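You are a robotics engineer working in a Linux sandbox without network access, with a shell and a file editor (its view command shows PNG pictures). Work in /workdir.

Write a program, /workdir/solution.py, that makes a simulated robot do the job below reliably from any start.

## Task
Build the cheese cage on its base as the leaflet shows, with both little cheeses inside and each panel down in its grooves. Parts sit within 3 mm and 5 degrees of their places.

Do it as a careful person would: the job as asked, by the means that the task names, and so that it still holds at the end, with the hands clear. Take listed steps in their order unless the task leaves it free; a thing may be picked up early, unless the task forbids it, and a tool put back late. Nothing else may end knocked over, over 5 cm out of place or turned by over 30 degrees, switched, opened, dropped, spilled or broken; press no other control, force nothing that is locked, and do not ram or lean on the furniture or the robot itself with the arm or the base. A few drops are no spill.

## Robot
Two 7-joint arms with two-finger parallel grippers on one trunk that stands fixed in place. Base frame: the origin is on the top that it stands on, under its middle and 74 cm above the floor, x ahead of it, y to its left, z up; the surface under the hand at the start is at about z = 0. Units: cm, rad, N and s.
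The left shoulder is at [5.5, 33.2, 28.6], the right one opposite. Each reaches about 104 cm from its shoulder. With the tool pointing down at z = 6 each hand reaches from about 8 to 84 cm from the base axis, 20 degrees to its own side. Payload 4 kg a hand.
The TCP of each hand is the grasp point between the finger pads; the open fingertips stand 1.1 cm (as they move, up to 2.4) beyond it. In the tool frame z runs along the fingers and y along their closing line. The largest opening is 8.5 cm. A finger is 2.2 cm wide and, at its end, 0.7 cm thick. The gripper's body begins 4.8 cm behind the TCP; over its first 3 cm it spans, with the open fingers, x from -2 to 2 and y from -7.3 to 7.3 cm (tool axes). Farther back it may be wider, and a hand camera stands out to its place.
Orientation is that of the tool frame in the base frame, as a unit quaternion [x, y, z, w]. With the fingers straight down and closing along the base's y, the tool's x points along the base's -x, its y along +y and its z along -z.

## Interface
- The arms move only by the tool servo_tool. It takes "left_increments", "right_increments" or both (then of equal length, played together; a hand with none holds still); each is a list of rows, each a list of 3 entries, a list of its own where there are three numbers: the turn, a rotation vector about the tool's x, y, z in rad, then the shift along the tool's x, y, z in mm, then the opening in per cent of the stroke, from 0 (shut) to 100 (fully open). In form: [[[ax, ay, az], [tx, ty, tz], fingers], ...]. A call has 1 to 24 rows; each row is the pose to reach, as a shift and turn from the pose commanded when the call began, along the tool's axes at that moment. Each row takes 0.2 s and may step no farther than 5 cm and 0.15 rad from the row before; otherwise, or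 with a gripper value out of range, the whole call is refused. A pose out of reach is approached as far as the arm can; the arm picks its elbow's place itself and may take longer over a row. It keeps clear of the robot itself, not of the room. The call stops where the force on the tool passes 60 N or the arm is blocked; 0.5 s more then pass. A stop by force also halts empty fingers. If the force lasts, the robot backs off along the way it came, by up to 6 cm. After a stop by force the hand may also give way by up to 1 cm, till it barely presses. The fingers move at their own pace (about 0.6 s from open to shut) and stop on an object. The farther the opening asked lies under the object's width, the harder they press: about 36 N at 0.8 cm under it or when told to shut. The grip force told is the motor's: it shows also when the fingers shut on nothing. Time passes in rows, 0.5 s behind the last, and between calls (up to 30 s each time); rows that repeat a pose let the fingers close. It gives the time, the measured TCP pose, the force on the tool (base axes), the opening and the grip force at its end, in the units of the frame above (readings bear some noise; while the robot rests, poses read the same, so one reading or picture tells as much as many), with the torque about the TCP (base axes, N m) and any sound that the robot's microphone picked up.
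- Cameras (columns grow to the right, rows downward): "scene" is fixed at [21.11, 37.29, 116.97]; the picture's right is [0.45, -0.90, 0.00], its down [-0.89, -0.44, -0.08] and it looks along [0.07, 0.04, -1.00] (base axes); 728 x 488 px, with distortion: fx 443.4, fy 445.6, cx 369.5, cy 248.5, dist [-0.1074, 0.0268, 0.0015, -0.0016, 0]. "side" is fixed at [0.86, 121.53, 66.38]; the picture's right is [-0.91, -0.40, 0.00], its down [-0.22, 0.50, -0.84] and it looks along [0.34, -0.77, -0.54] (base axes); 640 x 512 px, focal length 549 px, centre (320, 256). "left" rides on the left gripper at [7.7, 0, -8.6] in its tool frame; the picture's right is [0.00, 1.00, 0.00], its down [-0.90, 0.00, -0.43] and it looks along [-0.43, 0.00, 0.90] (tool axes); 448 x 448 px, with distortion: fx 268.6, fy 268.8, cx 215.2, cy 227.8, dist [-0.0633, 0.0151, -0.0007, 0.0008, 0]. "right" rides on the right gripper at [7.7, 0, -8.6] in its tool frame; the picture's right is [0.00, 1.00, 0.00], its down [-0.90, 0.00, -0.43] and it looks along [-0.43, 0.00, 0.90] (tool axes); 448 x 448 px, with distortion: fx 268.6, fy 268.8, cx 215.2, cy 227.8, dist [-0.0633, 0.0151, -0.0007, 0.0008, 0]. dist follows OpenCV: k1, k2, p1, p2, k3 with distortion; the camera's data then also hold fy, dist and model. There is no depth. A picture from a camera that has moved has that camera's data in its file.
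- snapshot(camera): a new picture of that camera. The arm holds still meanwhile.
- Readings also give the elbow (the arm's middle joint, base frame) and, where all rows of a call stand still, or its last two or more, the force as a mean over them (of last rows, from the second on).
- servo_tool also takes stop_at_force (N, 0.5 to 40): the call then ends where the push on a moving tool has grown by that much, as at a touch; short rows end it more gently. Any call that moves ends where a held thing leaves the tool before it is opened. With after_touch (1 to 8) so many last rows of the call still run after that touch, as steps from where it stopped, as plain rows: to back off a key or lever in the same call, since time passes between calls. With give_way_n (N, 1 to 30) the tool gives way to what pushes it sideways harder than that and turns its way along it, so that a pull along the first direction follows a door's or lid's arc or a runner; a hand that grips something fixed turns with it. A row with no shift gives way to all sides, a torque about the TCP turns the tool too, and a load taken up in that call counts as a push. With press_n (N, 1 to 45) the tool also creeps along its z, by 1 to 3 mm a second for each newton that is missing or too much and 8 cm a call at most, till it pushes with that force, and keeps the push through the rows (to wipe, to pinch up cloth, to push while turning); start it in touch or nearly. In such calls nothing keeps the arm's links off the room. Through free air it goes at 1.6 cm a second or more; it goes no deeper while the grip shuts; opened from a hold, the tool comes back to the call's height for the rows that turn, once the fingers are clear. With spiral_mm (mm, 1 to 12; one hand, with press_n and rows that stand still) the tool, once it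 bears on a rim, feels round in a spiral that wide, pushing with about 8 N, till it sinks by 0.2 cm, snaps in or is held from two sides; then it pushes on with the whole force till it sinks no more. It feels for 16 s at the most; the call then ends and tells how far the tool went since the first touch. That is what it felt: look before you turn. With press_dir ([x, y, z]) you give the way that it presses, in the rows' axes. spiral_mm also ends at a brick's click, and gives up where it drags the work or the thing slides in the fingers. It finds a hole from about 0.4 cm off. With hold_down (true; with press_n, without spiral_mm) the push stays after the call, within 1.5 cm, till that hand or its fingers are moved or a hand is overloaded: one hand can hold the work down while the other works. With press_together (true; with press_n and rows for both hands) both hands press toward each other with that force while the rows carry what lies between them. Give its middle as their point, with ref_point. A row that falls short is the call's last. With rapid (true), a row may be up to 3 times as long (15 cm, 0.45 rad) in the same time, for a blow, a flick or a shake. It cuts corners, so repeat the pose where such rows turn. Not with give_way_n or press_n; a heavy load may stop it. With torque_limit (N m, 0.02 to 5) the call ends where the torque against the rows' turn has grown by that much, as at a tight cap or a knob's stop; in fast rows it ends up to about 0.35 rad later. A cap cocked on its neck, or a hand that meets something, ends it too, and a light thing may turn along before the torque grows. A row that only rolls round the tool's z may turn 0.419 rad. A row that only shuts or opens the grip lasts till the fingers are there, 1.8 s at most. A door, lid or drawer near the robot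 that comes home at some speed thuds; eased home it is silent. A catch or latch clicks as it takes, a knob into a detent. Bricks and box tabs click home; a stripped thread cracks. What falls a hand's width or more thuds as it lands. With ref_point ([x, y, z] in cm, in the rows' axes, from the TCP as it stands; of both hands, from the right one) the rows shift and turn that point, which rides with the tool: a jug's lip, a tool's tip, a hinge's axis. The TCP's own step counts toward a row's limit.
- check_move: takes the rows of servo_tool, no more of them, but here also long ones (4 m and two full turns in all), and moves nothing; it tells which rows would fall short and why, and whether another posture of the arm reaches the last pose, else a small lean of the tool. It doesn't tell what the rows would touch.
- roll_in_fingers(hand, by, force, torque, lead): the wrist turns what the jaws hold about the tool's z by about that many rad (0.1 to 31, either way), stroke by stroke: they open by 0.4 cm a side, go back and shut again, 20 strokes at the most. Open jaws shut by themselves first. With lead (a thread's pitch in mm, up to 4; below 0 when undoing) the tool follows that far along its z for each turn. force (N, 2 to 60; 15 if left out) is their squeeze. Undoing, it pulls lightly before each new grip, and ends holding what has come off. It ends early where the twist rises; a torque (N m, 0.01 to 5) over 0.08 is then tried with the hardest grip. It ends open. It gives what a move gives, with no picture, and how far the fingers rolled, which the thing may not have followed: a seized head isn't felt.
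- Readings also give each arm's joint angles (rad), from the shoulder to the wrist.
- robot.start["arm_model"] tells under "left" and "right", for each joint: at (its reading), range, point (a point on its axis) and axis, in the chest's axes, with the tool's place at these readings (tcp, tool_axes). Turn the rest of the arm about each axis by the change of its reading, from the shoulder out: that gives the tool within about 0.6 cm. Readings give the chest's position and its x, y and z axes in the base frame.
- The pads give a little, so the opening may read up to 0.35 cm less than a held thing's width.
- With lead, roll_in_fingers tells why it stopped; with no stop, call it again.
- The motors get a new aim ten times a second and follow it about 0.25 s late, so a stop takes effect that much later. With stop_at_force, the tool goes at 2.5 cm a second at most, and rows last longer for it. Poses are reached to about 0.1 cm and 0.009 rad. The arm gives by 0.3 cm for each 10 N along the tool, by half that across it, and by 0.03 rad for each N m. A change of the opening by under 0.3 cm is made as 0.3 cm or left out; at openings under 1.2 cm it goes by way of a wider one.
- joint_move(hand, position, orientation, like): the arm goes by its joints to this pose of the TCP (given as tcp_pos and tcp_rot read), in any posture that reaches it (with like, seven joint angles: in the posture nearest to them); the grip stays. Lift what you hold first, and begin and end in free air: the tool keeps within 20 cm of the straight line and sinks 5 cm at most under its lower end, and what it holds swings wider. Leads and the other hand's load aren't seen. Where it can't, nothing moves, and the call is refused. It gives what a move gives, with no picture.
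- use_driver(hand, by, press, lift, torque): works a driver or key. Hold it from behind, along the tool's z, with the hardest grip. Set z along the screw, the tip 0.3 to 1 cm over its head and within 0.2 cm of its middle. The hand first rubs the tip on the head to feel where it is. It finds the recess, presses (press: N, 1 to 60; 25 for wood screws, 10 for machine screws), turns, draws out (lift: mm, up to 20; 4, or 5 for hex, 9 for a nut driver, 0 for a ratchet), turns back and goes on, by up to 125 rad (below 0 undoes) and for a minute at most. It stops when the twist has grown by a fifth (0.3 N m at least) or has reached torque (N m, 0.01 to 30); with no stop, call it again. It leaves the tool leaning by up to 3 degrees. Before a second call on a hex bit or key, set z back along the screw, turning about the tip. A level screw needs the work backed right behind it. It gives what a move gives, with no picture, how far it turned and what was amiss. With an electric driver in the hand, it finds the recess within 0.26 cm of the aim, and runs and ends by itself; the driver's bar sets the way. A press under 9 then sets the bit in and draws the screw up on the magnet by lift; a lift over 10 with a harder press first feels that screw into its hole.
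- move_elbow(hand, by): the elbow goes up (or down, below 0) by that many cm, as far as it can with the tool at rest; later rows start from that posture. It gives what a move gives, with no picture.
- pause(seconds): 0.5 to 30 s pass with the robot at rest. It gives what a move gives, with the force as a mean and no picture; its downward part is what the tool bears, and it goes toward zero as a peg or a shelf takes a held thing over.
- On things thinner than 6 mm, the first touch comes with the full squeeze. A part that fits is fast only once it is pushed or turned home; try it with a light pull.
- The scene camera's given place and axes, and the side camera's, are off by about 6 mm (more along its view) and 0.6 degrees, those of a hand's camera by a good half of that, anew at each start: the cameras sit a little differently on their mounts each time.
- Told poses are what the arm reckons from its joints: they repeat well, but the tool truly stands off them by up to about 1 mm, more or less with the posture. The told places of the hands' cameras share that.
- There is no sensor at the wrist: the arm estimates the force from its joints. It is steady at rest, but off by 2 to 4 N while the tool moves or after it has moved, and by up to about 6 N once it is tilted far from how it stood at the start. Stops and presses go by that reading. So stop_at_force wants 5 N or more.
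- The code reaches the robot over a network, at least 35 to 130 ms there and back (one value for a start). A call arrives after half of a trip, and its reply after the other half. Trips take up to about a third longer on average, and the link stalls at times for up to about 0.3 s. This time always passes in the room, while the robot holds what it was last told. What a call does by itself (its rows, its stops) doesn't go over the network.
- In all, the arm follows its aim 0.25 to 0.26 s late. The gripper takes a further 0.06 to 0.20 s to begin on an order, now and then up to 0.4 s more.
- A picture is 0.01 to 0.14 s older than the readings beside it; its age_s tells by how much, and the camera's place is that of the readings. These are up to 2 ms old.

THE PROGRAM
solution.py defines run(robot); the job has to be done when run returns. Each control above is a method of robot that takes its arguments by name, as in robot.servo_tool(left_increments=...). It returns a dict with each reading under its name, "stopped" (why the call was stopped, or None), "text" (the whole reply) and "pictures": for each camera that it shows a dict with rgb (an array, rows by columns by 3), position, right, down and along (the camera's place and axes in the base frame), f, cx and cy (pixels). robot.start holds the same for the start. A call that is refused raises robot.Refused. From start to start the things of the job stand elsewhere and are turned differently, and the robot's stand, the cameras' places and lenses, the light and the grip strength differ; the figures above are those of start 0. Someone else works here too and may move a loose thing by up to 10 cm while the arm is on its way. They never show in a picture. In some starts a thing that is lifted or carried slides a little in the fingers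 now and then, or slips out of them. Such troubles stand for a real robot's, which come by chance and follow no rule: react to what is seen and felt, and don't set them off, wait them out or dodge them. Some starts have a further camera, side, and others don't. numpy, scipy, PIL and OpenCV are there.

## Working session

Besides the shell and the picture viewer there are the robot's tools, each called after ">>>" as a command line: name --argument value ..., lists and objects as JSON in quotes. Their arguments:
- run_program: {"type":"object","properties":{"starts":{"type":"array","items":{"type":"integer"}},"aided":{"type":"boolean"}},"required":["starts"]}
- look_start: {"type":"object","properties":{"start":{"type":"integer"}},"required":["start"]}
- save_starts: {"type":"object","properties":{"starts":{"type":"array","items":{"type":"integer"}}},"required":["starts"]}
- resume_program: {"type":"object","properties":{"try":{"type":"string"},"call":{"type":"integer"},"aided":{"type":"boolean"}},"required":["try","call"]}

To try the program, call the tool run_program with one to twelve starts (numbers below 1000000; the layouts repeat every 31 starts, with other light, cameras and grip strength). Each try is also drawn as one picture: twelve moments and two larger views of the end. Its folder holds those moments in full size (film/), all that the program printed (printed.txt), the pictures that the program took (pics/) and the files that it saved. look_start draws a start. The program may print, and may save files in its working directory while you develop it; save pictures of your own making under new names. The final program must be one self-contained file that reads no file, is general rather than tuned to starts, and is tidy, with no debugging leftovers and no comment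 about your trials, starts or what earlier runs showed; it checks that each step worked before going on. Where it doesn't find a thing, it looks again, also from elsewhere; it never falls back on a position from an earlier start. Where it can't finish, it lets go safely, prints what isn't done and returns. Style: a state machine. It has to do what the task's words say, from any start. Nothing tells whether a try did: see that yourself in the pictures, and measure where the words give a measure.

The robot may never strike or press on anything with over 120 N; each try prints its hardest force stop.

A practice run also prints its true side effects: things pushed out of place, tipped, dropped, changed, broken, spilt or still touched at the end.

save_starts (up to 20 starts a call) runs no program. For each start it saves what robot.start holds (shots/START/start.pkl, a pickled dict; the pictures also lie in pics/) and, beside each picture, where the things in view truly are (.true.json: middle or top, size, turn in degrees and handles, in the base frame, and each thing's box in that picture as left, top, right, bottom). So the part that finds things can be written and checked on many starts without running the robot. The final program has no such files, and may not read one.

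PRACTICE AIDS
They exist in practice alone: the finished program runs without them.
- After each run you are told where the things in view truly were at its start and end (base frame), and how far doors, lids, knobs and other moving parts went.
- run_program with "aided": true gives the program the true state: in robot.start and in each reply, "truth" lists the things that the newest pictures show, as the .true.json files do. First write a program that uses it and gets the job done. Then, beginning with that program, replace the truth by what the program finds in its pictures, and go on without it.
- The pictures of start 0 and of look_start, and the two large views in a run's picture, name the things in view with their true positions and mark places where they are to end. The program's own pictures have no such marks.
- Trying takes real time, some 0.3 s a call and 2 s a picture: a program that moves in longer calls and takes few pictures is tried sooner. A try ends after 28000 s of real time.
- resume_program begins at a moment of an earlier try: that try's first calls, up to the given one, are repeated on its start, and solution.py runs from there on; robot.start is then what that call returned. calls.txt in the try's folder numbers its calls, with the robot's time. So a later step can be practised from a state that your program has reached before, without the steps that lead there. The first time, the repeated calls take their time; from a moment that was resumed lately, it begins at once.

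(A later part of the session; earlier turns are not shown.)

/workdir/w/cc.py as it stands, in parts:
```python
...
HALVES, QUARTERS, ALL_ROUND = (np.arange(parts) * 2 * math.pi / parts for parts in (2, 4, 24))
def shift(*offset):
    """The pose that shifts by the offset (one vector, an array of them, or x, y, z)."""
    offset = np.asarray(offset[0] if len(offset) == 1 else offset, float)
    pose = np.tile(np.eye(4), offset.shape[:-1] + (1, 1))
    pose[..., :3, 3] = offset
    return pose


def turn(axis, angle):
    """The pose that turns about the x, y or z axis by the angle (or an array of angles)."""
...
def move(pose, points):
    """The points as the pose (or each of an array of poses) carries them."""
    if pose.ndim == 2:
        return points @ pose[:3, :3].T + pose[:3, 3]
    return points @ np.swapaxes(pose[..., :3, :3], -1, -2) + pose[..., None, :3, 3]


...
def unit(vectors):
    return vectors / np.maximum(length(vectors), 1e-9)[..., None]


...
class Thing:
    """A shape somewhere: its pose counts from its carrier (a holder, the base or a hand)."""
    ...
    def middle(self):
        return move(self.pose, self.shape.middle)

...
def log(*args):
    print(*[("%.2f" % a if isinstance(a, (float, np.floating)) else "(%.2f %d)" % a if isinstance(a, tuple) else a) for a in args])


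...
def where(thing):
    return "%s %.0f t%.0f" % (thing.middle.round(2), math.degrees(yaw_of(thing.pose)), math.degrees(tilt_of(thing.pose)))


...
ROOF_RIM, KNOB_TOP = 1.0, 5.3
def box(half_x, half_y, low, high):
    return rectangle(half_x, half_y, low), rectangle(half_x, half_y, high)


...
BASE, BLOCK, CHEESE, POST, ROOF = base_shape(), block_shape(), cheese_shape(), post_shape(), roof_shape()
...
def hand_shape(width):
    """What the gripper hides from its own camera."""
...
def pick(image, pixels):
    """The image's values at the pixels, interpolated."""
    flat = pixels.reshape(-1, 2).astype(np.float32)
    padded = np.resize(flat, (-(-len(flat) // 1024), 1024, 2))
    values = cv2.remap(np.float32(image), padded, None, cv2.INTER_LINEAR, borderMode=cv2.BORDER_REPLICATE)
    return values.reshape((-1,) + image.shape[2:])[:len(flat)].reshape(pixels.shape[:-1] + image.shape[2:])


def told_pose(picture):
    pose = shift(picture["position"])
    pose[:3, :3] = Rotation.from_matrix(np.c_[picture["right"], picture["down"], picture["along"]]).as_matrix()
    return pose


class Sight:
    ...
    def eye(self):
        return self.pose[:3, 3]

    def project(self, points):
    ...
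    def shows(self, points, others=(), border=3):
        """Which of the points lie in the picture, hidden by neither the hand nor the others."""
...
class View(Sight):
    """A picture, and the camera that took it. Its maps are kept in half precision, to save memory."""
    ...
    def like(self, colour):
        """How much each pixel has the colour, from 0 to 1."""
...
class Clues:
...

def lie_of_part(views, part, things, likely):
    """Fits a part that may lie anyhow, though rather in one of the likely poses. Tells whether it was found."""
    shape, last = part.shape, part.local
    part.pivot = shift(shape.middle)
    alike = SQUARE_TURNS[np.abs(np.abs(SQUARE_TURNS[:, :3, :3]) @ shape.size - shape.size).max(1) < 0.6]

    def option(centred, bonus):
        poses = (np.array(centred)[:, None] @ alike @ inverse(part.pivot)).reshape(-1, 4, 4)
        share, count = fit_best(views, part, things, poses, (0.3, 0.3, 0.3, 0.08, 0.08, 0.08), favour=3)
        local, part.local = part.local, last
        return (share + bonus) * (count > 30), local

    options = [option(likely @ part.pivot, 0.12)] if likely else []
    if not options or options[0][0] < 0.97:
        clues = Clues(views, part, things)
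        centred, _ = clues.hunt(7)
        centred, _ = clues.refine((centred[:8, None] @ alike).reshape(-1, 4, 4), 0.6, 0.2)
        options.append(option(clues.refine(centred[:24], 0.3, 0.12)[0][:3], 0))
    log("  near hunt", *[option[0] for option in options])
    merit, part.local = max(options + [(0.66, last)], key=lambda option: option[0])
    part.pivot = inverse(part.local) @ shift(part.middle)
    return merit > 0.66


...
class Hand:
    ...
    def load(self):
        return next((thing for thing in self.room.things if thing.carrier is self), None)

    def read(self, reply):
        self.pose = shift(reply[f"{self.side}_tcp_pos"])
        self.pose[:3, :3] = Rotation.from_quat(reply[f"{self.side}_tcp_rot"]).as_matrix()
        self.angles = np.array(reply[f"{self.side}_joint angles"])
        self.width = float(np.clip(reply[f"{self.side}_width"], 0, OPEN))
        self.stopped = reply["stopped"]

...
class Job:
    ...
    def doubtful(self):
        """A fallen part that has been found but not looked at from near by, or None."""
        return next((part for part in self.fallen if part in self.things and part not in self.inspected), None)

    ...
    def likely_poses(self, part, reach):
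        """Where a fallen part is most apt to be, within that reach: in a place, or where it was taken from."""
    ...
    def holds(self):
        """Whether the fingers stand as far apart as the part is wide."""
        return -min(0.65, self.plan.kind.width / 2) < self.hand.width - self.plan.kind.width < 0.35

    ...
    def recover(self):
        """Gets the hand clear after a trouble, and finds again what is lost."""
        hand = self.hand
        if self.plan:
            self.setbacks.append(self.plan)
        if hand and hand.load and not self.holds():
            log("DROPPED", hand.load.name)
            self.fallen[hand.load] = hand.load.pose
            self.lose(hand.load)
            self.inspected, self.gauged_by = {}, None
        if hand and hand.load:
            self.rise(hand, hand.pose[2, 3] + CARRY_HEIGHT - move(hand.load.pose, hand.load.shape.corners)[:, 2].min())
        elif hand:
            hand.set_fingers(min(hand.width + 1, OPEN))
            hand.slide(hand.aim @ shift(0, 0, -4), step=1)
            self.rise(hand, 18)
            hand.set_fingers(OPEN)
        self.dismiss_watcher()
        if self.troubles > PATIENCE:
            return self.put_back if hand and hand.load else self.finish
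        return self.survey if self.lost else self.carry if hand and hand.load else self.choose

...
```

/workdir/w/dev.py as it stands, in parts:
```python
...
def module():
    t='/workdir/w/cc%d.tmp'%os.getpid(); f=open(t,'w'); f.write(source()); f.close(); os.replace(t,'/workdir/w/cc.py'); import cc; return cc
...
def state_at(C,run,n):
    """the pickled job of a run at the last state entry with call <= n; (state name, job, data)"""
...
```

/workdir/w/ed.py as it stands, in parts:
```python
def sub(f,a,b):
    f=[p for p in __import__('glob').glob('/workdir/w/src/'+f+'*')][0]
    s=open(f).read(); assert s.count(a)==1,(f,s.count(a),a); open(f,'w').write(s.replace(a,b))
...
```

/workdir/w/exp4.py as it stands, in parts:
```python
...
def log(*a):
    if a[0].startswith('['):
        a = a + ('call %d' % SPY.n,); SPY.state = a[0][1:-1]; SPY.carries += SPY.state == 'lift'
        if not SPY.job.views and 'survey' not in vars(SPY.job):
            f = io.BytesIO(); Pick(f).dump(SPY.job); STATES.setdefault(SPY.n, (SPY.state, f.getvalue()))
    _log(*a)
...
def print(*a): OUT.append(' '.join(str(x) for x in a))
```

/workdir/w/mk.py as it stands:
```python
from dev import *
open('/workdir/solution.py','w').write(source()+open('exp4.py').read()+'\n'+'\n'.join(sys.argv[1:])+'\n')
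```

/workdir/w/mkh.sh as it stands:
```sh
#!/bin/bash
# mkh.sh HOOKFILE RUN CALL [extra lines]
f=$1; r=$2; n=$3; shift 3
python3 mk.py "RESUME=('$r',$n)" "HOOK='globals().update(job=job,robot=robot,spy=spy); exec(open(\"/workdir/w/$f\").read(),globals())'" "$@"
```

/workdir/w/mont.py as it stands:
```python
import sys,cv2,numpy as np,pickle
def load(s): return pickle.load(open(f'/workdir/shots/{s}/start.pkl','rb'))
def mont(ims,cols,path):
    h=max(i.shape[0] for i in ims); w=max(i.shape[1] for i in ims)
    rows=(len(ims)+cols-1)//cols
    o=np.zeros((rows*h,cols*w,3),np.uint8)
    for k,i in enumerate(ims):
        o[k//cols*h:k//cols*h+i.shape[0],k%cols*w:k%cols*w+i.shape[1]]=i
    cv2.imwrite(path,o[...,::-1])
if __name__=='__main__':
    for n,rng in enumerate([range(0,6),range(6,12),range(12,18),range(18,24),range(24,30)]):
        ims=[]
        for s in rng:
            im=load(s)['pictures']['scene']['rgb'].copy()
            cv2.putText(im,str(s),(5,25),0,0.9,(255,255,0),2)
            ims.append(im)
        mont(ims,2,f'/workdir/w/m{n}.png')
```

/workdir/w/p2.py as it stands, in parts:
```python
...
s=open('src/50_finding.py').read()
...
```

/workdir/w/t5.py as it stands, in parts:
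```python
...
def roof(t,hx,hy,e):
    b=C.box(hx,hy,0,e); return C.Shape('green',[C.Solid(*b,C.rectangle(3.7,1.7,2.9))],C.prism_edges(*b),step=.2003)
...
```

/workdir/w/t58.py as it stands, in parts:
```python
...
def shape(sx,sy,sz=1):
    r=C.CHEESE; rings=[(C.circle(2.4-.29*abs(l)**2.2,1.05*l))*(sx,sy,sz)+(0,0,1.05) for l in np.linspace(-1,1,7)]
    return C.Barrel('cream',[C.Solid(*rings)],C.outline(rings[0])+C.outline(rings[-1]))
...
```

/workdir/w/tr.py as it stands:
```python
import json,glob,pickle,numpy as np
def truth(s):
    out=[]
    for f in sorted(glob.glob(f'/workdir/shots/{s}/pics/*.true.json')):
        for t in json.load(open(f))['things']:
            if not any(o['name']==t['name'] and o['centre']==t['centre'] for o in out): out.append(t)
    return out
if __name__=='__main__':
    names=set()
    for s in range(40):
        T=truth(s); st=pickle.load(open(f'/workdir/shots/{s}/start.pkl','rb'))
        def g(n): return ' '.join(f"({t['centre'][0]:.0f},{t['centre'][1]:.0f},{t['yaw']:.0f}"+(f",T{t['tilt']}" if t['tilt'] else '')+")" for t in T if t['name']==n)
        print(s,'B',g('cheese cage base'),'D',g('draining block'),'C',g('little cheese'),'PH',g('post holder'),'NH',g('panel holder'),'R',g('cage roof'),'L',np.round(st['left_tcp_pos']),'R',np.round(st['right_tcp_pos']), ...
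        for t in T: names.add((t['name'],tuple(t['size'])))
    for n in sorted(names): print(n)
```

```bash
cd /workdir/w; cat src/40_vision*; sed -n '/^class Shape/,$p' src/20_shapes*
```

```text
# ----------------------------------------------------------------------------- pictures

# Colours as log(red / green) and log(blue / green), less those of the table top, with their spreads.
COLOURS = {"table": ((0.0, 0.0), (0.07, 0.08)), "wood": ((0.38, -0.4), (0.15, 0.2)),
           "blue": ((-0.15, 0.35), (0.17, 0.19)), "green": ((-0.19, -0.3), (0.15, 0.16)),
           "cream": ((0.16, -0.29), (0.09, 0.1))}
FAR = 256
DIRECTIONS = 18


def direction_of(normals):
    """Which of the DIRECTIONS the edges with those normals have in a picture."""
    return np.round(np.arctan2(normals[..., 1], normals[..., 0]) * DIRECTIONS / math.pi).astype(int) % DIRECTIONS


def pick(image, pixels):
    """The image's values at the pixels, interpolated."""
    flat = pixels.reshape(-1, 2).astype(np.float32)
    padded = np.resize(flat, (-(-len(flat) // 1024), 1024, 2))
    values = cv2.remap(np.float32(image), padded, None, cv2.INTER_LINEAR, borderMode=cv2.BORDER_REPLICATE)
    return values.reshape((-1,) + image.shape[2:])[:len(flat)].reshape(pixels.shape[:-1] + image.shape[2:])


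def told_pose(picture):
    pose = shift(picture["position"])
    pose[:3, :3] = Rotation.from_matrix(np.c_[picture["right"], picture["down"], picture["along"]]).as_matrix()
    return pose


class Sight:
    """A camera on its mount, whose carrier (the tool, or the base frame) has some pose."""

    def __init__(self, lens, carried, mount, blockers=()):
        self.lens, self.carried, self.mount, self.blockers = lens, carried, mount, list(blockers)
        self.size = np.array(lens["rgb"].shape[1::-1])

    @property
    def pose(self):
        return self.carried @ self.mount.local

    @property
    def eye(self):
        return self.pose[:3, 3]

    def project(self, points):
        seen = move(inverse(self.pose), points)
        depth = np.maximum(seen[..., 2], 0.1)
        x, y = np.clip(seen[..., 0] / depth, -2, 2), np.clip(seen[..., 1] / depth, -2, 2)
        k1, k2, p1, p2, k3 = self.lens.get("dist", np.zeros(5))
        rr = x * x + y * y
        swell = 1 + rr * (k1 + rr * (k2 + rr * k3))
        u = x * swell + 2 * p1 * x * y + p2 * (rr + 2 * x * x)
        v = y * swell + 2 * p2 * x * y + p1 * (rr + 2 * y * y)
        return np.stack([self.lens["f"] * u + self.lens["cx"] - 0.5,
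                         self.lens.get("fy", self.lens["f"]) * v + self.lens["cy"] - 0.5], -1)

    def shows(self, points, others=(), border=3):
        """Which of the points lie in the picture, hidden by neither the hand nor the others."""
        pixels = self.project(points)
        shown = ((pixels > border) & (pixels < self.size - 1 - border)).all(-1)
        for thing, grow in [(thing, 0.15) for thing in self.blockers] + [(thing, -0.02) for thing in others]:
            shown[shown] = thing.hit(self.eye, points[shown], grow) > 0.9995
        return shown


class View(Sight):
    """A picture, and the camera that took it. Its maps are kept in half precision, to save memory."""

    def __init__(self, picture, carried, mount, blockers=()):
        super().__init__(picture, carried, mount, blockers)
        image = cv2.GaussianBlur(np.float32(picture["rgb"]), (0, 0), 0.5)
        soft = cv2.GaussianBlur(image, (0, 0), 0.8) + 4
        self.image, self.hue = np.float16(image), np.float16(np.log(soft[..., [0, 2]] / soft[..., [1]]))
        self.lit = soft.mean(-1) > 70
        self.clipped = np.float16(np.clip((image[..., 0] - 244) / 10, 0, 1))
        self.likeness = {}

    def like(self, colour):
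        """How much each pixel has the colour, from 0 to 1."""
        if colour not in self.likeness:
            middle, spread = COLOURS[colour]
            expected = (self.mount.table_hue + middle) * (1 - self.clipped[..., None] * (0.85, 0.3))
            off = (((self.hue - expected) / spread) ** 2).sum(-1)
            self.likeness[colour] = np.float16(1 / (1 + off ** 2))
        return self.likeness[colour]

    def depths(self, things, grow=0.0):
        """For each pixel, how far off the nearest of the things would show; FAR where none does."""
        u, v = np.meshgrid(*(np.arange(0, size, 3) + 1.5 for size in self.size))
        focal = self.lens["f"], self.lens.get("fy", self.lens["f"])
        bent = np.dstack([u - self.lens["cx"], v - self.lens["cy"]]).reshape(-1, 1, 2) / focal
        rays = cv2.undistortPoints(bent, np.eye(3), np.array(self.lens.get("dist", np.zeros(5)), float))
        points = move(self.pose, FAR * unit(np.c_[rays[:, 0], np.ones(len(rays))]))
        hits = [np.min([np.ones(len(row))] + [thing.hit(self.eye, row, grow) for thing in things], axis=0)
                for row in np.array_split(points, 16)]
        depths = FAR * np.float32(np.concatenate(hits)).reshape(u.shape)
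        return depths.repeat(3, 0).repeat(3, 1)[:self.size[1], :self.size[0]]

    def shades(self):
        """The picture, smoothed, on a scale where equal steps are equal ratios of light."""
        return np.log(cv2.GaussianBlur(np.float32(self.lens["rgb"]), (0, 0), 0.8) + 10)

    def edge_directions(self):
        """For each pixel on an edge, the edge's direction; -1 for the others."""
        dx, dy = (cv2.Sobel(self.shades(), -1, *order) for order in ((1, 0), (0, 1)))
        on_edge = cv2.Canny(np.int16(1000 * dx), np.int16(1000 * dy), 150, 320, L2gradient=True) > 0
        angle = 0.5 * np.arctan2(2 * (dx * dy).sum(-1), (dx * dx - dy * dy).sum(-1))
        return np.where(on_edge & self.clear, direction_of(np.dstack([np.cos(angle), np.sin(angle)])), -1)

    def match(self, views):
        """The first of the views that was taken from the same place, or None."""
        return next((view for view in views if np.allclose(view.pose, self.pose, atol=0.04 + 0.5 * np.eye(4)[3])), None)

    def change_since(self, earlier):
        """How surely each pixel differs from what a view from the same place showed, from 0 to 1."""
        pixels = np.dstack(np.meshgrid(*map(np.arange, self.size)))
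        middle = move(self.pose, 50 * Z)
        then, now = earlier.shades(), self.shades()
        then = pick(then, pixels + earlier.project(middle) - self.project(middle))
        step = np.maximum(now - cv2.dilate(then, None), cv2.erode(then, None) - now).max(-1)
        return np.clip(step / 0.08 - 0.3, 0, 1)

    def clear(self):
        """The pixels that the robot and its load leave free."""
        return cv2.erode(np.uint8(self.depths(self.blockers, 0.2) == FAR), np.ones((9, 9)), borderValue=0) > 0

    def bare(self):
        """The pixels that surely show the bare table."""
        margin = 1 + 2 * int(0.012 * self.lens["f"])
        bare = (self.like("table") > 0.55) & (self.clipped < 0.5) & self.clear
        return cv2.erode(np.uint8(bare), np.ones((margin, margin))) > 0


class Mount:
    """What is learnt about one camera: its seat and the hue that the table top has in it."""

    def __init__(self, seat):
        self.local = seat
        self.table_hue = np.array([0.0, -0.07])

    def learn_hue(self, views):
        """Takes the commonest greyish hue in the views for that of the table top."""
        hues = np.vstack([np.float32(view.hue[view.lit & view.clear][::7]) for view in views])
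        counts, reds, blues = np.histogram2d(*hues.T, bins=24, range=[(-0.12, 0.12), (-0.19, 0.05)])
        red, blue = np.unravel_index(cv2.GaussianBlur(counts, (0, 0), 1.5).argmax(), counts.shape)
        self.table_hue = np.array([reds[red], blues[blue]]) + 0.005


class Trace:
    """The points of a thing's edges that a view should show, and the edges found beside them."""

    def __init__(self, view, thing, things, spacing=4.0):
        self.view, self.thing = view, thing
        pose = thing.pose
        own, tangents = thing.shape.edges_from(move(inverse(pose), view.eye))
        points = move(pose, own)
        others = [other for other in things if other is not thing] + [thing]
        index = np.flatnonzero(view.shows(points, others))
        pixels = view.project(points[index])
        run = view.project(move(pose, own[index] + 0.2 * tangents[index])) - pixels
        along = unit(run)
        keep = np.diff(np.floor(np.cumsum(np.minimum(length(run) / spacing, 1))), prepend=0) > 0
        self.crowded = np.zeros(len(index), bool)
        for i, j in cKDTree(pixels).query_pairs(3.2) if len(index) else ():
            gap = pixels[j] - pixels[i]
            if abs(along[i] @ along[j]) > 0.9 and abs(along[i, 0] * gap[1] - along[i, 1] * gap[0]) > 0.6:
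                self.crowded[[i, j]] = True
        self.points, self.along, self.crowded = own[index][keep], along[keep], self.crowded[keep]
        self.slack = np.maximum(0.07 * view.lens["f"] / length(points[index][keep] - view.eye), 1.2)
        self.across = self.along[:, ::-1] * (1, -1)
        self.targets, self.weights = pixels[keep], np.zeros(keep.sum())

    def pixels(self):
        return self.view.project(move(self.thing.pose, self.points))

    def measure(self, reach):
        """Looks across each point, that many pixels either way, for the nearest clear edge."""
        if not len(self.points):
            return self
        pixels = self.pixels()
        offsets = np.arange(-reach - 1, reach + 1.1, 0.5)
        spots = (pixels[:, None, None] + offsets[:, None, None] * self.across[:, None, None]
                 + np.arange(-2, 2.1)[:, None] * self.along[:, None, None])
        profile = pick(self.view.image, spots).mean(2)
        slope = length(profile[:, 2:] - profile[:, :-2])
        offsets = offsets[1:-1]
        peaks = (slope[:, 1:-1] >= slope[:, :-2]) & (slope[:, 1:-1] >= slope[:, 2:])
        merit = peaks * np.sqrt(slope[:, 1:-1]) * np.exp(-(offsets[1:-1] / reach) ** 2)
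        best, rows = merit.argmax(1) + 1, np.arange(len(pixels))
        before, peak, after = (slope[rows, best + k] for k in (-1, 0, 1))
        fine = 0.25 * (before - after) / np.minimum(before - 2 * peak + after, -1e-6)
        self.targets = pixels + (offsets[best] + np.clip(fine, -0.5, 0.5))[:, None] * self.across
        contrast = peak / (2.5 + 0.04 * profile.mean((1, 2)))
        self.weights = (merit.max(1) > 0) * contrast ** 4 / (1 + contrast ** 4)
        return self

    def misses(self):
        return ((self.pixels() - self.targets) * self.across).sum(1)

    def support(self):
        """How many of the points have a clear edge right where the model has it."""
        return float((self.weights * (np.abs(self.misses()) < self.slack)).sum())


def adjust(unknowns, rounds, reaches):
    """Moves things and mounts until the traces' points lie on their targets, round by round.

    unknowns: (thing or mount, how far it may be off along and about the x, y and z of its pivot).
    """
    starts = [(item.local @ item.pivot, inverse(item.pivot)) for item, _ in unknowns]
    spreads = np.array([spread for _, spread in unknowns], float)
    free = spreads > 0
    state = np.zeros(free.sum())

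    def misses(state):
        motions = np.zeros(spreads.shape)
        motions[free] = state * spreads[free]
        for (item, _), (start, back), motion in zip(unknowns, starts, motions):
            item.local = start @ screw(motion) @ back
        return np.concatenate([trace.misses() for trace in traces])

    for reach, traces in zip(reaches, rounds):
        trust = np.concatenate([trace.weights * np.where(trace.crowded, 0.15, 1) for trace in traces])
        miss = misses(state)
        slopes = np.array([(misses(state + 0.01 * step) - miss) / 0.01 for step in np.eye(len(state))]).T
        change = np.zeros(len(state))
        for scale in np.geomspace(reach / 2, max(reach / 5, 0.45), 6):
            weighted = slopes.T * trust / (1 + ((miss + slopes @ change) / scale) ** 2) ** 1.5
            change = -np.linalg.solve(weighted @ slopes + np.eye(len(state)), weighted @ miss + state)
        state = state + change
        misses(state)
    return traces


def fit(unknowns, pairs, things, reaches=(5, 3, 2)):
    """Fits the edges of the pairs (view, thing) to those in the pictures. Returns their traces."""
    rounds = ([Trace(view, thing, things).measure(reach) for view, thing in pairs] for reach in reaches)
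    return adjust(unknowns, rounds, reaches)


def agreement(traces):
    """The share of the expected edge points that were found, and their number."""
    count = sum(len(trace.points) for trace in traces)
    return sum(trace.support() for trace in traces) / max(count, 1), count


def spread_out(**reaches):
    """Poses on a grid, e.g. x=(1, 0.2) for shifts along x of up to 1 in steps of 0.2, or turn_z=(...)."""
    poses = np.eye(4)[None]
    for name, (reach, step) in reaches.items():
        amounts = np.linspace(-reach, reach, 1 + 2 * math.ceil(reach / step))
        axis = np.eye(3)["xyz".index(name[-1])]
        steps = turn(axis, amounts) if name.startswith("turn") else shift(np.outer(amounts, axis))
        poses = (poses[:, None] @ steps).reshape(-1, 4, 4)
    return poses


def suitability(view, group, things, motions):
    """How well the picture's contrasts and colours suit the group after each motion of its first."""
    leader = group[0]
    probes, signs, colours = [], [], []
    for thing in group:
        trace = Trace(view, thing, things, spacing=7)
        points = move(thing.pose, trace.points)
        aside = np.c_[trace.across, np.zeros(len(points))] @ view.pose[:3, :3].T
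        aside *= 2 * length(points - view.eye)[:, None] / view.lens["f"]
        pairs = np.stack([points + aside, points - aside], 1)
        same = [other for other in things + [thing] if other.shape.colour == thing.shape.colour]
        covered = np.any([np.isfinite(other.hit(view.eye, pairs)) for other in same], axis=0)
        probes.append(pairs)
        signs.append(covered[:, 0] * 1.0 - covered[:, 1])
        colours += [thing.shape.colour] * len(points)
    probes, signs, colours = np.vstack(probes), np.concatenate(signs), np.array(colours)
    if len(probes) < 8:
        return np.zeros(len(motions))
    pivot = leader.pose @ leader.pivot
    probes = move(inverse(pivot), probes.reshape(-1, 3))
    scores = []
    for some in np.array_split(motions, 1 + len(motions) * len(probes) // 100000):
        moved = move(pivot @ some, probes)
        pixels = view.project(moved).reshape(len(some), -1, 2, 2)
        seen = pick(view.image, pixels)
        step = length(seen[:, :, 0] - seen[:, :, 1]) / (8 + 0.12 * seen.mean((2, 3)))
        score = (0.6 * step ** 2 / (1 + step ** 2)).sum(1)
        for colour in set(colours) & set(COLOURS):
            likeness = pick(view.like(colour), pixels[:, colours == colour])
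            score += (likeness[..., 0] - likeness[..., 1]) @ signs[colours == colour]
        travel = length(moved - probes @ pivot[:3, :3].T - pivot[:3, 3]).mean(1)
        scores.append(score / len(signs) - 0.015 * travel)
    return np.concatenate(scores)


def search(view, group, things, motions):
    """Gives the first of the group, which carries the rest, the motion that suits the picture best."""
    scores, leader = suitability(view, group, things, motions), group[0]
    if scores.any():
        leader.local = leader.local @ leader.pivot @ motions[scores.argmax()] @ inverse(leader.pivot)
```

```bash
cd /workdir/w; cat > hk3.py <<'E'
for h in job.room.hands: h.read(robot.start); h.aim=h.pose; h.opening=h.width
def survey():
    del job.survey; return job.recover
job.survey=survey
E
./mkh.sh hk3.py 064_start355 415; cat src/20_shapes* | sed -n 1,175p
```

```text
# ----------------------------------------------------------------------------- the kit
# Each part's frame lies in the middle of the face that it rests on, z up.

BASE_TOP = 2.6
SOCKET = (7.43, 5.43)
DISH_X, DISH_FLOOR = 2.85, 1.25
POST_TOP, TENON = 10.0, 1.7
PANEL_TOP = 9.9
ROOF_RIM, KNOB_TOP = 1.0, 5.3


def box(half_x, half_y, low, high):
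    return rectangle(half_x, half_y, low), rectangle(half_x, half_y, high)


def base_shape():
    top = BASE_TOP - 0.02
    plate = box(10, 8, 0, top)
    edges = prism_edges(*plate)
    for a, b in itertools.product((1, -1), repeat=2):
        edges += outline(rectangle(0.9, 0.9, top, a * SOCKET[0], b * SOCKET[1]))
    return Shape("wood", [Solid(*plate)], edges)


def block_shape():
    top, dish = 1.77, 2.665
    body = box(5.86, 2.875, 0.02, top)
    dishes = outline(circle(dish, top, DISH_X)) + outline(circle(dish, top, -DISH_X))
    return Shape("blue", [Solid(*body)], prism_edges(*body) + dishes)


def cheese_shape(strain=np.eye(3)):
    """A disc with a bulging side."""
    radius, bulge, half = 2.4, 0.29, 1.05
    rings = [circle(radius - bulge * abs(level) ** 2.2, half * level) @ strain + half * Z
             for level in np.linspace(-1, 1, 7)]
    return Barrel("cream", [Solid(*rings)], outline(rings[0]) + outline(rings[-1]))


def post_shape():
    """The grooves face +x and +y."""
    h, groove, floor, top = 1.28, 0.38, 0.7, POST_TOP - 0.02
    plan = [(-h, -h), (h, -h), (h, -groove), (floor, -groove), (floor, groove), (h, groove), (h, h),
            (groove, h), (groove, floor), (-groove, floor), (-groove, h), (-h, h)]
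    lower, upper = (np.c_[plan, np.full(len(plan), z)] for z in (0, top))
    body, tenon = box(h, h, 0, top), box(0.8, 0.8, -TENON, 0)
    sides = [(a, b) for a, b in zip(lower, upper) if np.abs(a[:2]).max() == h]
    return Shape("wood", [Solid(*body), Solid(*tenon)],
                 outline(body[0]) + outline(upper) + sides + outline(tenon[0]) + list(zip(*tenon)))


def panel_shape(half):
    """The panel is a little thinner and shorter towards its top and bottom."""
    body, ends = box(half, 0.3, 0.8, PANEL_TOP - 0.8), box(half - 0.15, 0.19, 0, PANEL_TOP)
    edges = outline(ends[0]) + outline(ends[1]) + outline(body[0])[1::2] + outline(body[1])[1::2]
    for lower, upper in ((ends[0], body[0]), body, (body[1], ends[1])):
        edges += zip(lower, upper)
    return Shape("green", [Solid(*body, *ends)], edges)


def roof_shape():
    skirt, ridge = box(9.7, 7.7, 0, 1.45), 2.9
    knob = circle(1.3, ridge, sides=12), circle(1.3, KNOB_TOP, sides=12)
    return Shape("green", [Solid(*skirt, rectangle(3.7, 1.7, ridge)), Solid(*knob)], prism_edges(*skirt))


def holder_shape(half_x, half_y, top):
    body = box(half_x, half_y, 0, top)
    return Shape("wood", [Solid(*body)], prism_edges(*body))


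BASE, BLOCK, CHEESE, POST, ROOF = base_shape(), block_shape(), cheese_shape(), post_shape(), roof_shape()
LONG_PANEL, SHORT_PANEL = panel_shape(6.7), panel_shape(4.7)
POST_HOLDER, PANEL_HOLDER = holder_shape(11.5, 3.5, 2.38), holder_shape(7.99, 8.49, 2.18)
```

>>> resume_program --try "063_start355" --call 480 --aided true

```text
start 355: the program ran to its end; ended at 982 s after 79 calls; force stops 0; side effects: none; picture: runs/065_start355/film.png
truly, at the start (base frame, cm): cheese cage base middle [45.3, 2.0, 1.6], turned -100.0 degrees; grooved post middle [9.0, -16.8, 6.6], turned 1.0 degrees; grooved post middle [15.0, -16.7, 6.6], turned 1.0 degrees; grooved post middle [21.0, -16.7, 6.6], turned 1.0 degrees; grooved post middle [27.0, -16.6, 6.6], turned 1.0 degrees; draining block middle [20.9, -5.3, 0.9], turned -20.0 degrees; little cheese middle [82.4, -23.9, 1.1], turned -97.0 degrees; little cheese middle [66.0, 10.6, 1.1], turned 95.0 degrees; long gauze panel middle [71.8, -5.7, 5.6], turned 89.0 degrees; long gauze panel middle [67.4, -5.6, 5.6], turned 89.0 degrees; short gauze panel middle [63.0, -5.5, 5.6], turned 89.0 degrees; short gauze panel middle [58.6, -5.4, 5.6], turned 89.0 degrees; cage roof middle [19.3, 13.2, 2.7], turned 20.0 degrees; panel holder middle [65.2, -5.5, 1.1], turned 89.0 degrees; leaflet middle [53.9, 27.0, 13.3], turned 0.0 degrees; post holder middle [18.0, -16.7, 1.2], turned 1.0 degrees
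truly, at the end (base frame, cm): cheese cage base middle [45.3, 2.0, 1.6], turned -100.0 degrees; grooved post middle [51.9, 8.4, 6.8], turned 170.0 degrees; grooved post middle [49.4, -6.3, 6.8], turned 80.0 degrees; grooved post middle [38.7, -4.4, 6.8], turned -10.0 degrees; grooved post middle [41.2, 10.3, 6.8], turned -99.0 degrees; draining block middle [45.3, 2.0, 3.5], turned 80.0 degrees; little cheese middle [45.8, 4.8, 4.9], turned -46.0 degrees; little cheese middle [44.9, -0.8, 4.9], turned 79.0 degrees; long gauze panel middle [39.9, 2.9, 7.6], turned 80.0 degrees; long gauze panel middle [50.7, 1.1, 7.6], turned 80.0 degrees; short gauze panel middle [44.1, -5.3, 7.6], turned 170.0 degrees; short gauze panel middle [46.5, 9.3, 7.6], turned 170.0 degrees; cage roof middle [45.4, 2.0, 14.2], turned -100.0 degrees; leaflet middle [15.0, 58.1, 13.3], turned 180.0 degrees
placed 12 misses 0 cpu 19 | DROPPED roof | The cheese cage is built.
```

```bash
cd /workdir/w; cat ../runs/065_start355/log.txt | cut -c1-220
```

```text
[survey] roof call 415
[recover] roof call 415
DROPPED roof
[survey] roof call 418
  still base 0.87 0.06
  still post holder 0.94 0.05
  still panel holder 0.98 0.02
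  find roof 0.90+0.89 [22.04  6.78  2.65] 174 t0
[choose] roof call 451
[inspect] roof call 451
  viewpoint 2.38
  viewpoint 2.30
  viewpoint 2.72
  best (0.05 555) (0.05 556) (0.08 641) (0.07 642)
  best (0.92 595) (0.93 595) (0.93 595) (0.92 595) (0.92 595) (0.92 595)
  near hunt 0.17 0.92
  lies [21.95  6.84  2.72] 174 t0
[choose] roof call 460
  plan right roof [21.95  6.84  2.72] 174 t0 cost -0.34 lean 0.00  
[gauge] roof call 461
  viewpoint 2.98
  gauged (0.87 887)
  best (0.94 184)
  seated draining block (0.94 184) 0.06
  best (0.82 50)
  seated cheese (0.82 50) 0.06
  best (0.91 58)
  seated cheese (0.91 58) 0.03
  best (0.80 73) (0.82 58) (0.73 73) (0.74 58)
  seated post (0.80 73) 0.03
  best (1.00 43) (0.79 43) (0.75 43) (0.59 43)
  seated post (1.00 43) 0.07
  best (0.93 71) (0.90 59) (0.87 59) (0.80 47)
  seated post (0.93 71) 0.04
  best (0.93 72) (0.81 72) (0.82 58) (0.74 59)
  seated post (0.93 72) 0.02
  best (0.68 86)
  seated panel (0.68 86) 0.02
  best (0.92 69)
  seated panel (0.92 69) 0.07
  best (0.74 48)
  seated panel (0.74 48) 0.10
  best (0.94 55)
  seated panel (0.94 55) 0.02
[choose] roof call 464
  plan right roof [21.95  6.84  2.72] 174 t0 cost -0.35 lean 0.00  
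[approach] roof call 465
  sight (0.88 196)
  at [21.95  6.86  2.72] 174 t0 off 0.02
[grasp] roof call 468
  sight (0.96 229)
  at [21.98  6.87  2.72] 174 t0 off 0.04
  shut 2.56 [-2.  -2.5 -1.6] None
[lift] roof call 475
  lifted 2.56 [ 0.4 -1.3 -2.5] None
  options 2.38
  held 2.56 [0.01 0.03 0.   0.  ] slid 0.08
[carry] roof call 478
[align] roof call 482
  options 2.30
  held 2.56 [-0.    0.23 -0.    0.03] slid 0.44
  base (0.00 0) [-0.  0.  0.]
[engage] roof call 484
[insert] roof call 485
  down [ 0.04  0.05 -0.06] [-1.7 -2.3  1.7] True 2.56
[release] roof call 486
[gauge] roof call 489
  viewpoint 0.03
  gauged (0.98 343)
  best (0.98 253)
  seated roof (0.98 253) 0.05
[choose] roof call 491
[finish] roof call 491
[report] roof call 494
The cheese cage is built.
```

```bash
cd /workdir/w; cat ../runs/063_start355/pics/567_right.json; echo; cat > t70.py <<'E'
from dev import *
import multiprocessing as mp
C=module()
name,job,d=state_at(C,'065_start355',451)
part=job.doubtful(); hand=job.room.hands[1]
st=d['start']; p=C.shift(st['right_tcp_pos']); p[:3,:3]=C.Rotation.from_quat(st['right_tcp_rot']).as_matrix()
nominal=np.linalg.inv(p)@C.told_pose(st['pictures']['right'])
def view(n):
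    f='/workdir/runs/063_start355/pics/%d_right'%n
    j=json.load(open(f+'.json')); pic=dict(st['pictures']['right']); pic.update({k:v for k,v in j.items() if k in ('position','right','down','along')})
    pic['rgb']=cv2.imread(f+'.png')[...,::-1].copy()
    tool=C.told_pose(pic)@np.linalg.inv(nominal)
    return C.View(pic,tool,hand.mount,[C.Thing('g',C.hand_shape(8.5),tool)])
V=[view(n) for n in (567,569,571)]
start=part.local
C.log=lambda *a:None
def one(k):
    part.local=C.shift(0.003*k,0,0)@start; part.pivot=np.eye(4)
    ok=C.lie_of_part(V,part,job.things,job.likely_poses(part,12))
    return k,ok,C.where(part),'lowest %.2f'%C.move(part.pose,part.shape.corners)[:,2].min()
with mp.Pool(os.cpu_count()) as P:
    for r in P.imap(one,range(24)): print(*r)
E
nproc; time OMP_NUM_THREADS=1 python3 t70.py
```

```text
{"position": [39.46, -3.32, 27.23], "right": [-0.4984, -0.867, 0.0006], "down": [-0.5792, 0.3334, 0.744], "along": [-0.6452, 0.3704, -0.6683], "f": 268.6, "cx": 215.2, "cy": 227.8, "fy": 268.8, "dist": [-0.0633, 0.0151, -0.0007, 0.0008, 0], "model": "radial", "age_s": 0.036}
2
0 True [21.98  6.79  2.59] 174 t0 lowest -0.14
1 True [21.98  6.78  2.59] -6 t0 lowest -0.15
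2 True [21.98  6.79  2.59] 174 t0 lowest -0.15
3 True [21.98  6.79  2.59] -6 t0 lowest -0.15
4 True [21.98  6.78  2.59] -6 t0 lowest -0.15
5 True [21.98  6.79  2.59] 174 t0 lowest -0.14
6 True [21.98  6.79  2.59] 174 t0 lowest -0.14
7 True [21.98  6.79  2.59] 174 t0 lowest -0.14
8 True [21.98  6.79  2.59] 174 t0 lowest -0.14
9 True [21.96  6.76 -1.26] 174 t180 lowest -3.92
10 True [21.96  6.76 -1.26] 174 t180 lowest -3.92
11 True [21.98  6.79  2.59] 174 t0 lowest -0.14
12 True [21.98  6.79  2.59] 174 t0 lowest -0.14
13 True [21.98  6.79  2.59] 174 t0 lowest -0.14
14 True [21.97  6.76 -1.26] -6 t180 lowest -3.92
15 True [21.96  6.76 -1.26] 174 t180 lowest -3.92
16 True [21.98  6.79  2.59] 174 t0 lowest -0.14
17 True [21.98  6.79  2.59] 174 t0 lowest -0.14
18 True [21.98  6.78  2.59] -6 t0 lowest -0.15
19 True [21.98  6.79  2.59] 174 t0 lowest -0.14
20 True [21.96  6.76 -1.27] 174 t180 lowest -3.93
21 True [21.96  6.76 -1.26] 174 t180 lowest -3.92
22 True [21.96  6.76 -1.26] 174 t180 lowest -3.92
23 True [21.97  6.76 -1.26] -6 t180 lowest -3.92
real	1m38.947s
user	3m7.613s
sys	0m4.379s
```

```bash
cd /workdir/runs; grep -l "DROPPED roof" */log.txt | while read f; do r=$(dirname $f); echo "== $r $(ls $r/out.pkl 2>/dev/null)"; awk '/DROPPED roof/{p=1} p && /lies|\?\?.*roof|Not in place|built|^\[inspect/' $f | cut -c1-140 | head -8; done; df -h /workdir | tail -1
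```

```text
== 034_start213 034_start213/out.pkl
[inspect] roof call 608
  lies [62.13 57.87  2.71] 167 t0
The cheese cage is built.
== 065_start355 065_start355/out.pkl
[inspect] roof call 451
  lies [21.95  6.84  2.72] 174 t0
The cheese cage is built.
/dev/vda        252G   27G   55G  33% /
```

```bash
cd /workdir/w; cat ed.py; python3 - <<'E'
def sub(f,a,b):
    import glob
    p=glob.glob('/workdir/w/src/'+f+'*')[0]; s=open(p).read(); assert s.count(a)==1,(f,a,s.count(a)); open(p,'w').write(s.replace(a,b))
sub('20','ROOF_RIM, KNOB_TOP = 1.0, 5.3','ROOF_RIM, SKIRT, KNOB_TOP = 1.0, 1.45, 5.3')
sub('20','box(9.7, 7.7, 0, 1.45), 2.9','box(9.7, 7.7, 0, SKIRT), 2.9')
sub('50','''def lie_of_part(views, part, things, likely):''','''def side_with_knob(views, roof, things):
    """The roof's edges look alike either way up: turns it so that its knob is where the views show wood."""
    poses, merits = roof.local @ shift(SKIRT / 2 * Z) @ turn(X, HALVES) @ shift(-SKIRT / 2 * Z), np.zeros(2)
    for (k, roof.local), view in itertools.product(enumerate(poses), views):
        knob = move(roof.pose, ROOF.solids[1].middle[None])
        knob += 2 * unit(view.eye - knob)
        merits[k] += view.shows(knob, things) @ pick(view.like("wood") - view.like("green"), view.project(knob))
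    log("  knob", merits)
    roof.local = poses[merits.argmax()]


def lie_of_part(views, part, things, likely):''')
sub('50','''    merit, part.local = max(options + [(0.66, last)], key=lambda option: option[0])
''','''    merit, part.local = max(options + [(0.66, last)], key=lambda option: option[0])
    if shape is ROOF:
        side_with_knob(views, part, things)
''')
sub('70','''            self.setbacks.append(self.plan)
        if hand and hand.load and not self.holds():''','''            self.setbacks.append(self.plan)
            if self.plan.part in self.fallen:
                self.inspected.pop(self.plan.part, None)
        if hand and hand.load and not self.holds():''')
E
sed -i 's/^C.log=lambda \*a:None/C.log=lambda *a:print(*a,end=" ") if "knob" in a[0] else None/; s/return k,ok/sys.stdout.flush(); return k,ok/' t70.py; OMP_NUM_THREADS=1 python3 t70.py
```

```text
def sub(f,a,b):
    f=[p for p in __import__('glob').glob('/workdir/w/src/'+f+'*')][0]
    s=open(f).read(); assert s.count(a)==1,(f,s.count(a),a); open(f,'w').write(s.replace(a,b))
def cut(f,start,end,new):
    """replace from start up to (not including) end"""
    f=[p for p in __import__('glob').glob('/workdir/w/src/'+f+'*')][0]
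    s=open(f).read(); assert s.count(start)==1,(f,s.count(start),start); i=s.index(start); j=s.index(end,i+1) if end else len(s); open(f,'w').write(s[:i]+new+s[j:])
  knob [2.53 0.  ]   knob [2.53 0.  ]   knob [2.53 0.  ]   knob [2.53 0.  ]   knob [2.53 0.  ]   knob [2.53 0.  ]   knob [2.53 0.  ]   knob [2.53 0.  ]   knob [2.53 0.  ]   knob [0.   2.53]   knob [0.   2.53]   knob [2.53 0.  ]   knob [2.53 0.  ]   knob [2.53 0.  ]   knob [0.   2.53]   knob [0.   2.53]   knob [2.53 0.  ]   knob [2.53 0.  ]   knob [2.53 0.  ]   knob [2.53 0.  ]   knob [0.   2.53]   knob [0.   2.53]   knob [0.   2.53]   knob [0.   2.53] 0 True [21.98  6.79  2.59] 174 t0 lowest -0.14
1 True [21.98  6.78  2.59] -6 t0 lowest -0.15
2 True [21.98  6.79  2.59] 174 t0 lowest -0.15
3 True [21.98  6.79  2.59] -6 t0 lowest -0.15
4 True [21.98  6.78  2.59] -6 t0 lowest -0.15
5 True [21.98  6.79  2.59] 174 t0 lowest -0.14
6 True [21.98  6.79  2.59] 174 t0 lowest -0.14
7 True [21.98  6.79  2.59] 174 t0 lowest -0.14
8 True [21.98  6.79  2.59] 174 t0 lowest -0.14
9 True [21.98  6.79  2.59] 174 t0 lowest -0.15
10 True [21.98  6.79  2.59] 174 t0 lowest -0.15
11 True [21.98  6.79  2.59] 174 t0 lowest -0.14
12 True [21.98  6.79  2.59] 174 t0 lowest -0.14
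13 True [21.98  6.79  2.59] 174 t0 lowest -0.14
14 True [21.98  6.79  2.59] -6 t0 lowest -0.14
15 True [21.98  6.79  2.59] 174 t0 lowest -0.15
16 True [21.98  6.79  2.59] 174 t0 lowest -0.14
17 True [21.98  6.79  2.59] 174 t0 lowest -0.14
18 True [21.98  6.78  2.59] -6 t0 lowest -0.15
19 True [21.98  6.79  2.59] 174 t0 lowest -0.14
20 True [21.98  6.79  2.58] 174 t0 lowest -0.15
21 True [21.98  6.79  2.59] 174 t0 lowest -0.15
22 True [21.98  6.79  2.59] 174 t0 lowest -0.15
23 True [21.98  6.79  2.59] -6 t0 lowest -0.15
```

```bash
cd /workdir/w; python3 - <<'E'
s=open('exp4.py').read()
a="SPY.carries += SPY.state == 'lift'\n"
assert s.count(a)==1
s=s.replace(a,a+"        if SPY.state == 'lift' and a[1] in DROP: DROP[SPY.carries] = DROP.pop(a[1])\n")
open('exp4.py','w').write(s)
E
python3 mk.py "DROPS={364+k:{'roof':v} for k,v in enumerate([0.35,0.5,0.6,0.7,0.8,0.9,(0.45,0.2),(0.55,0.2),(0.65,0.2),(0.75,0.2),(0.85,0.2),0.95])}"
```

```text
(no output)
```

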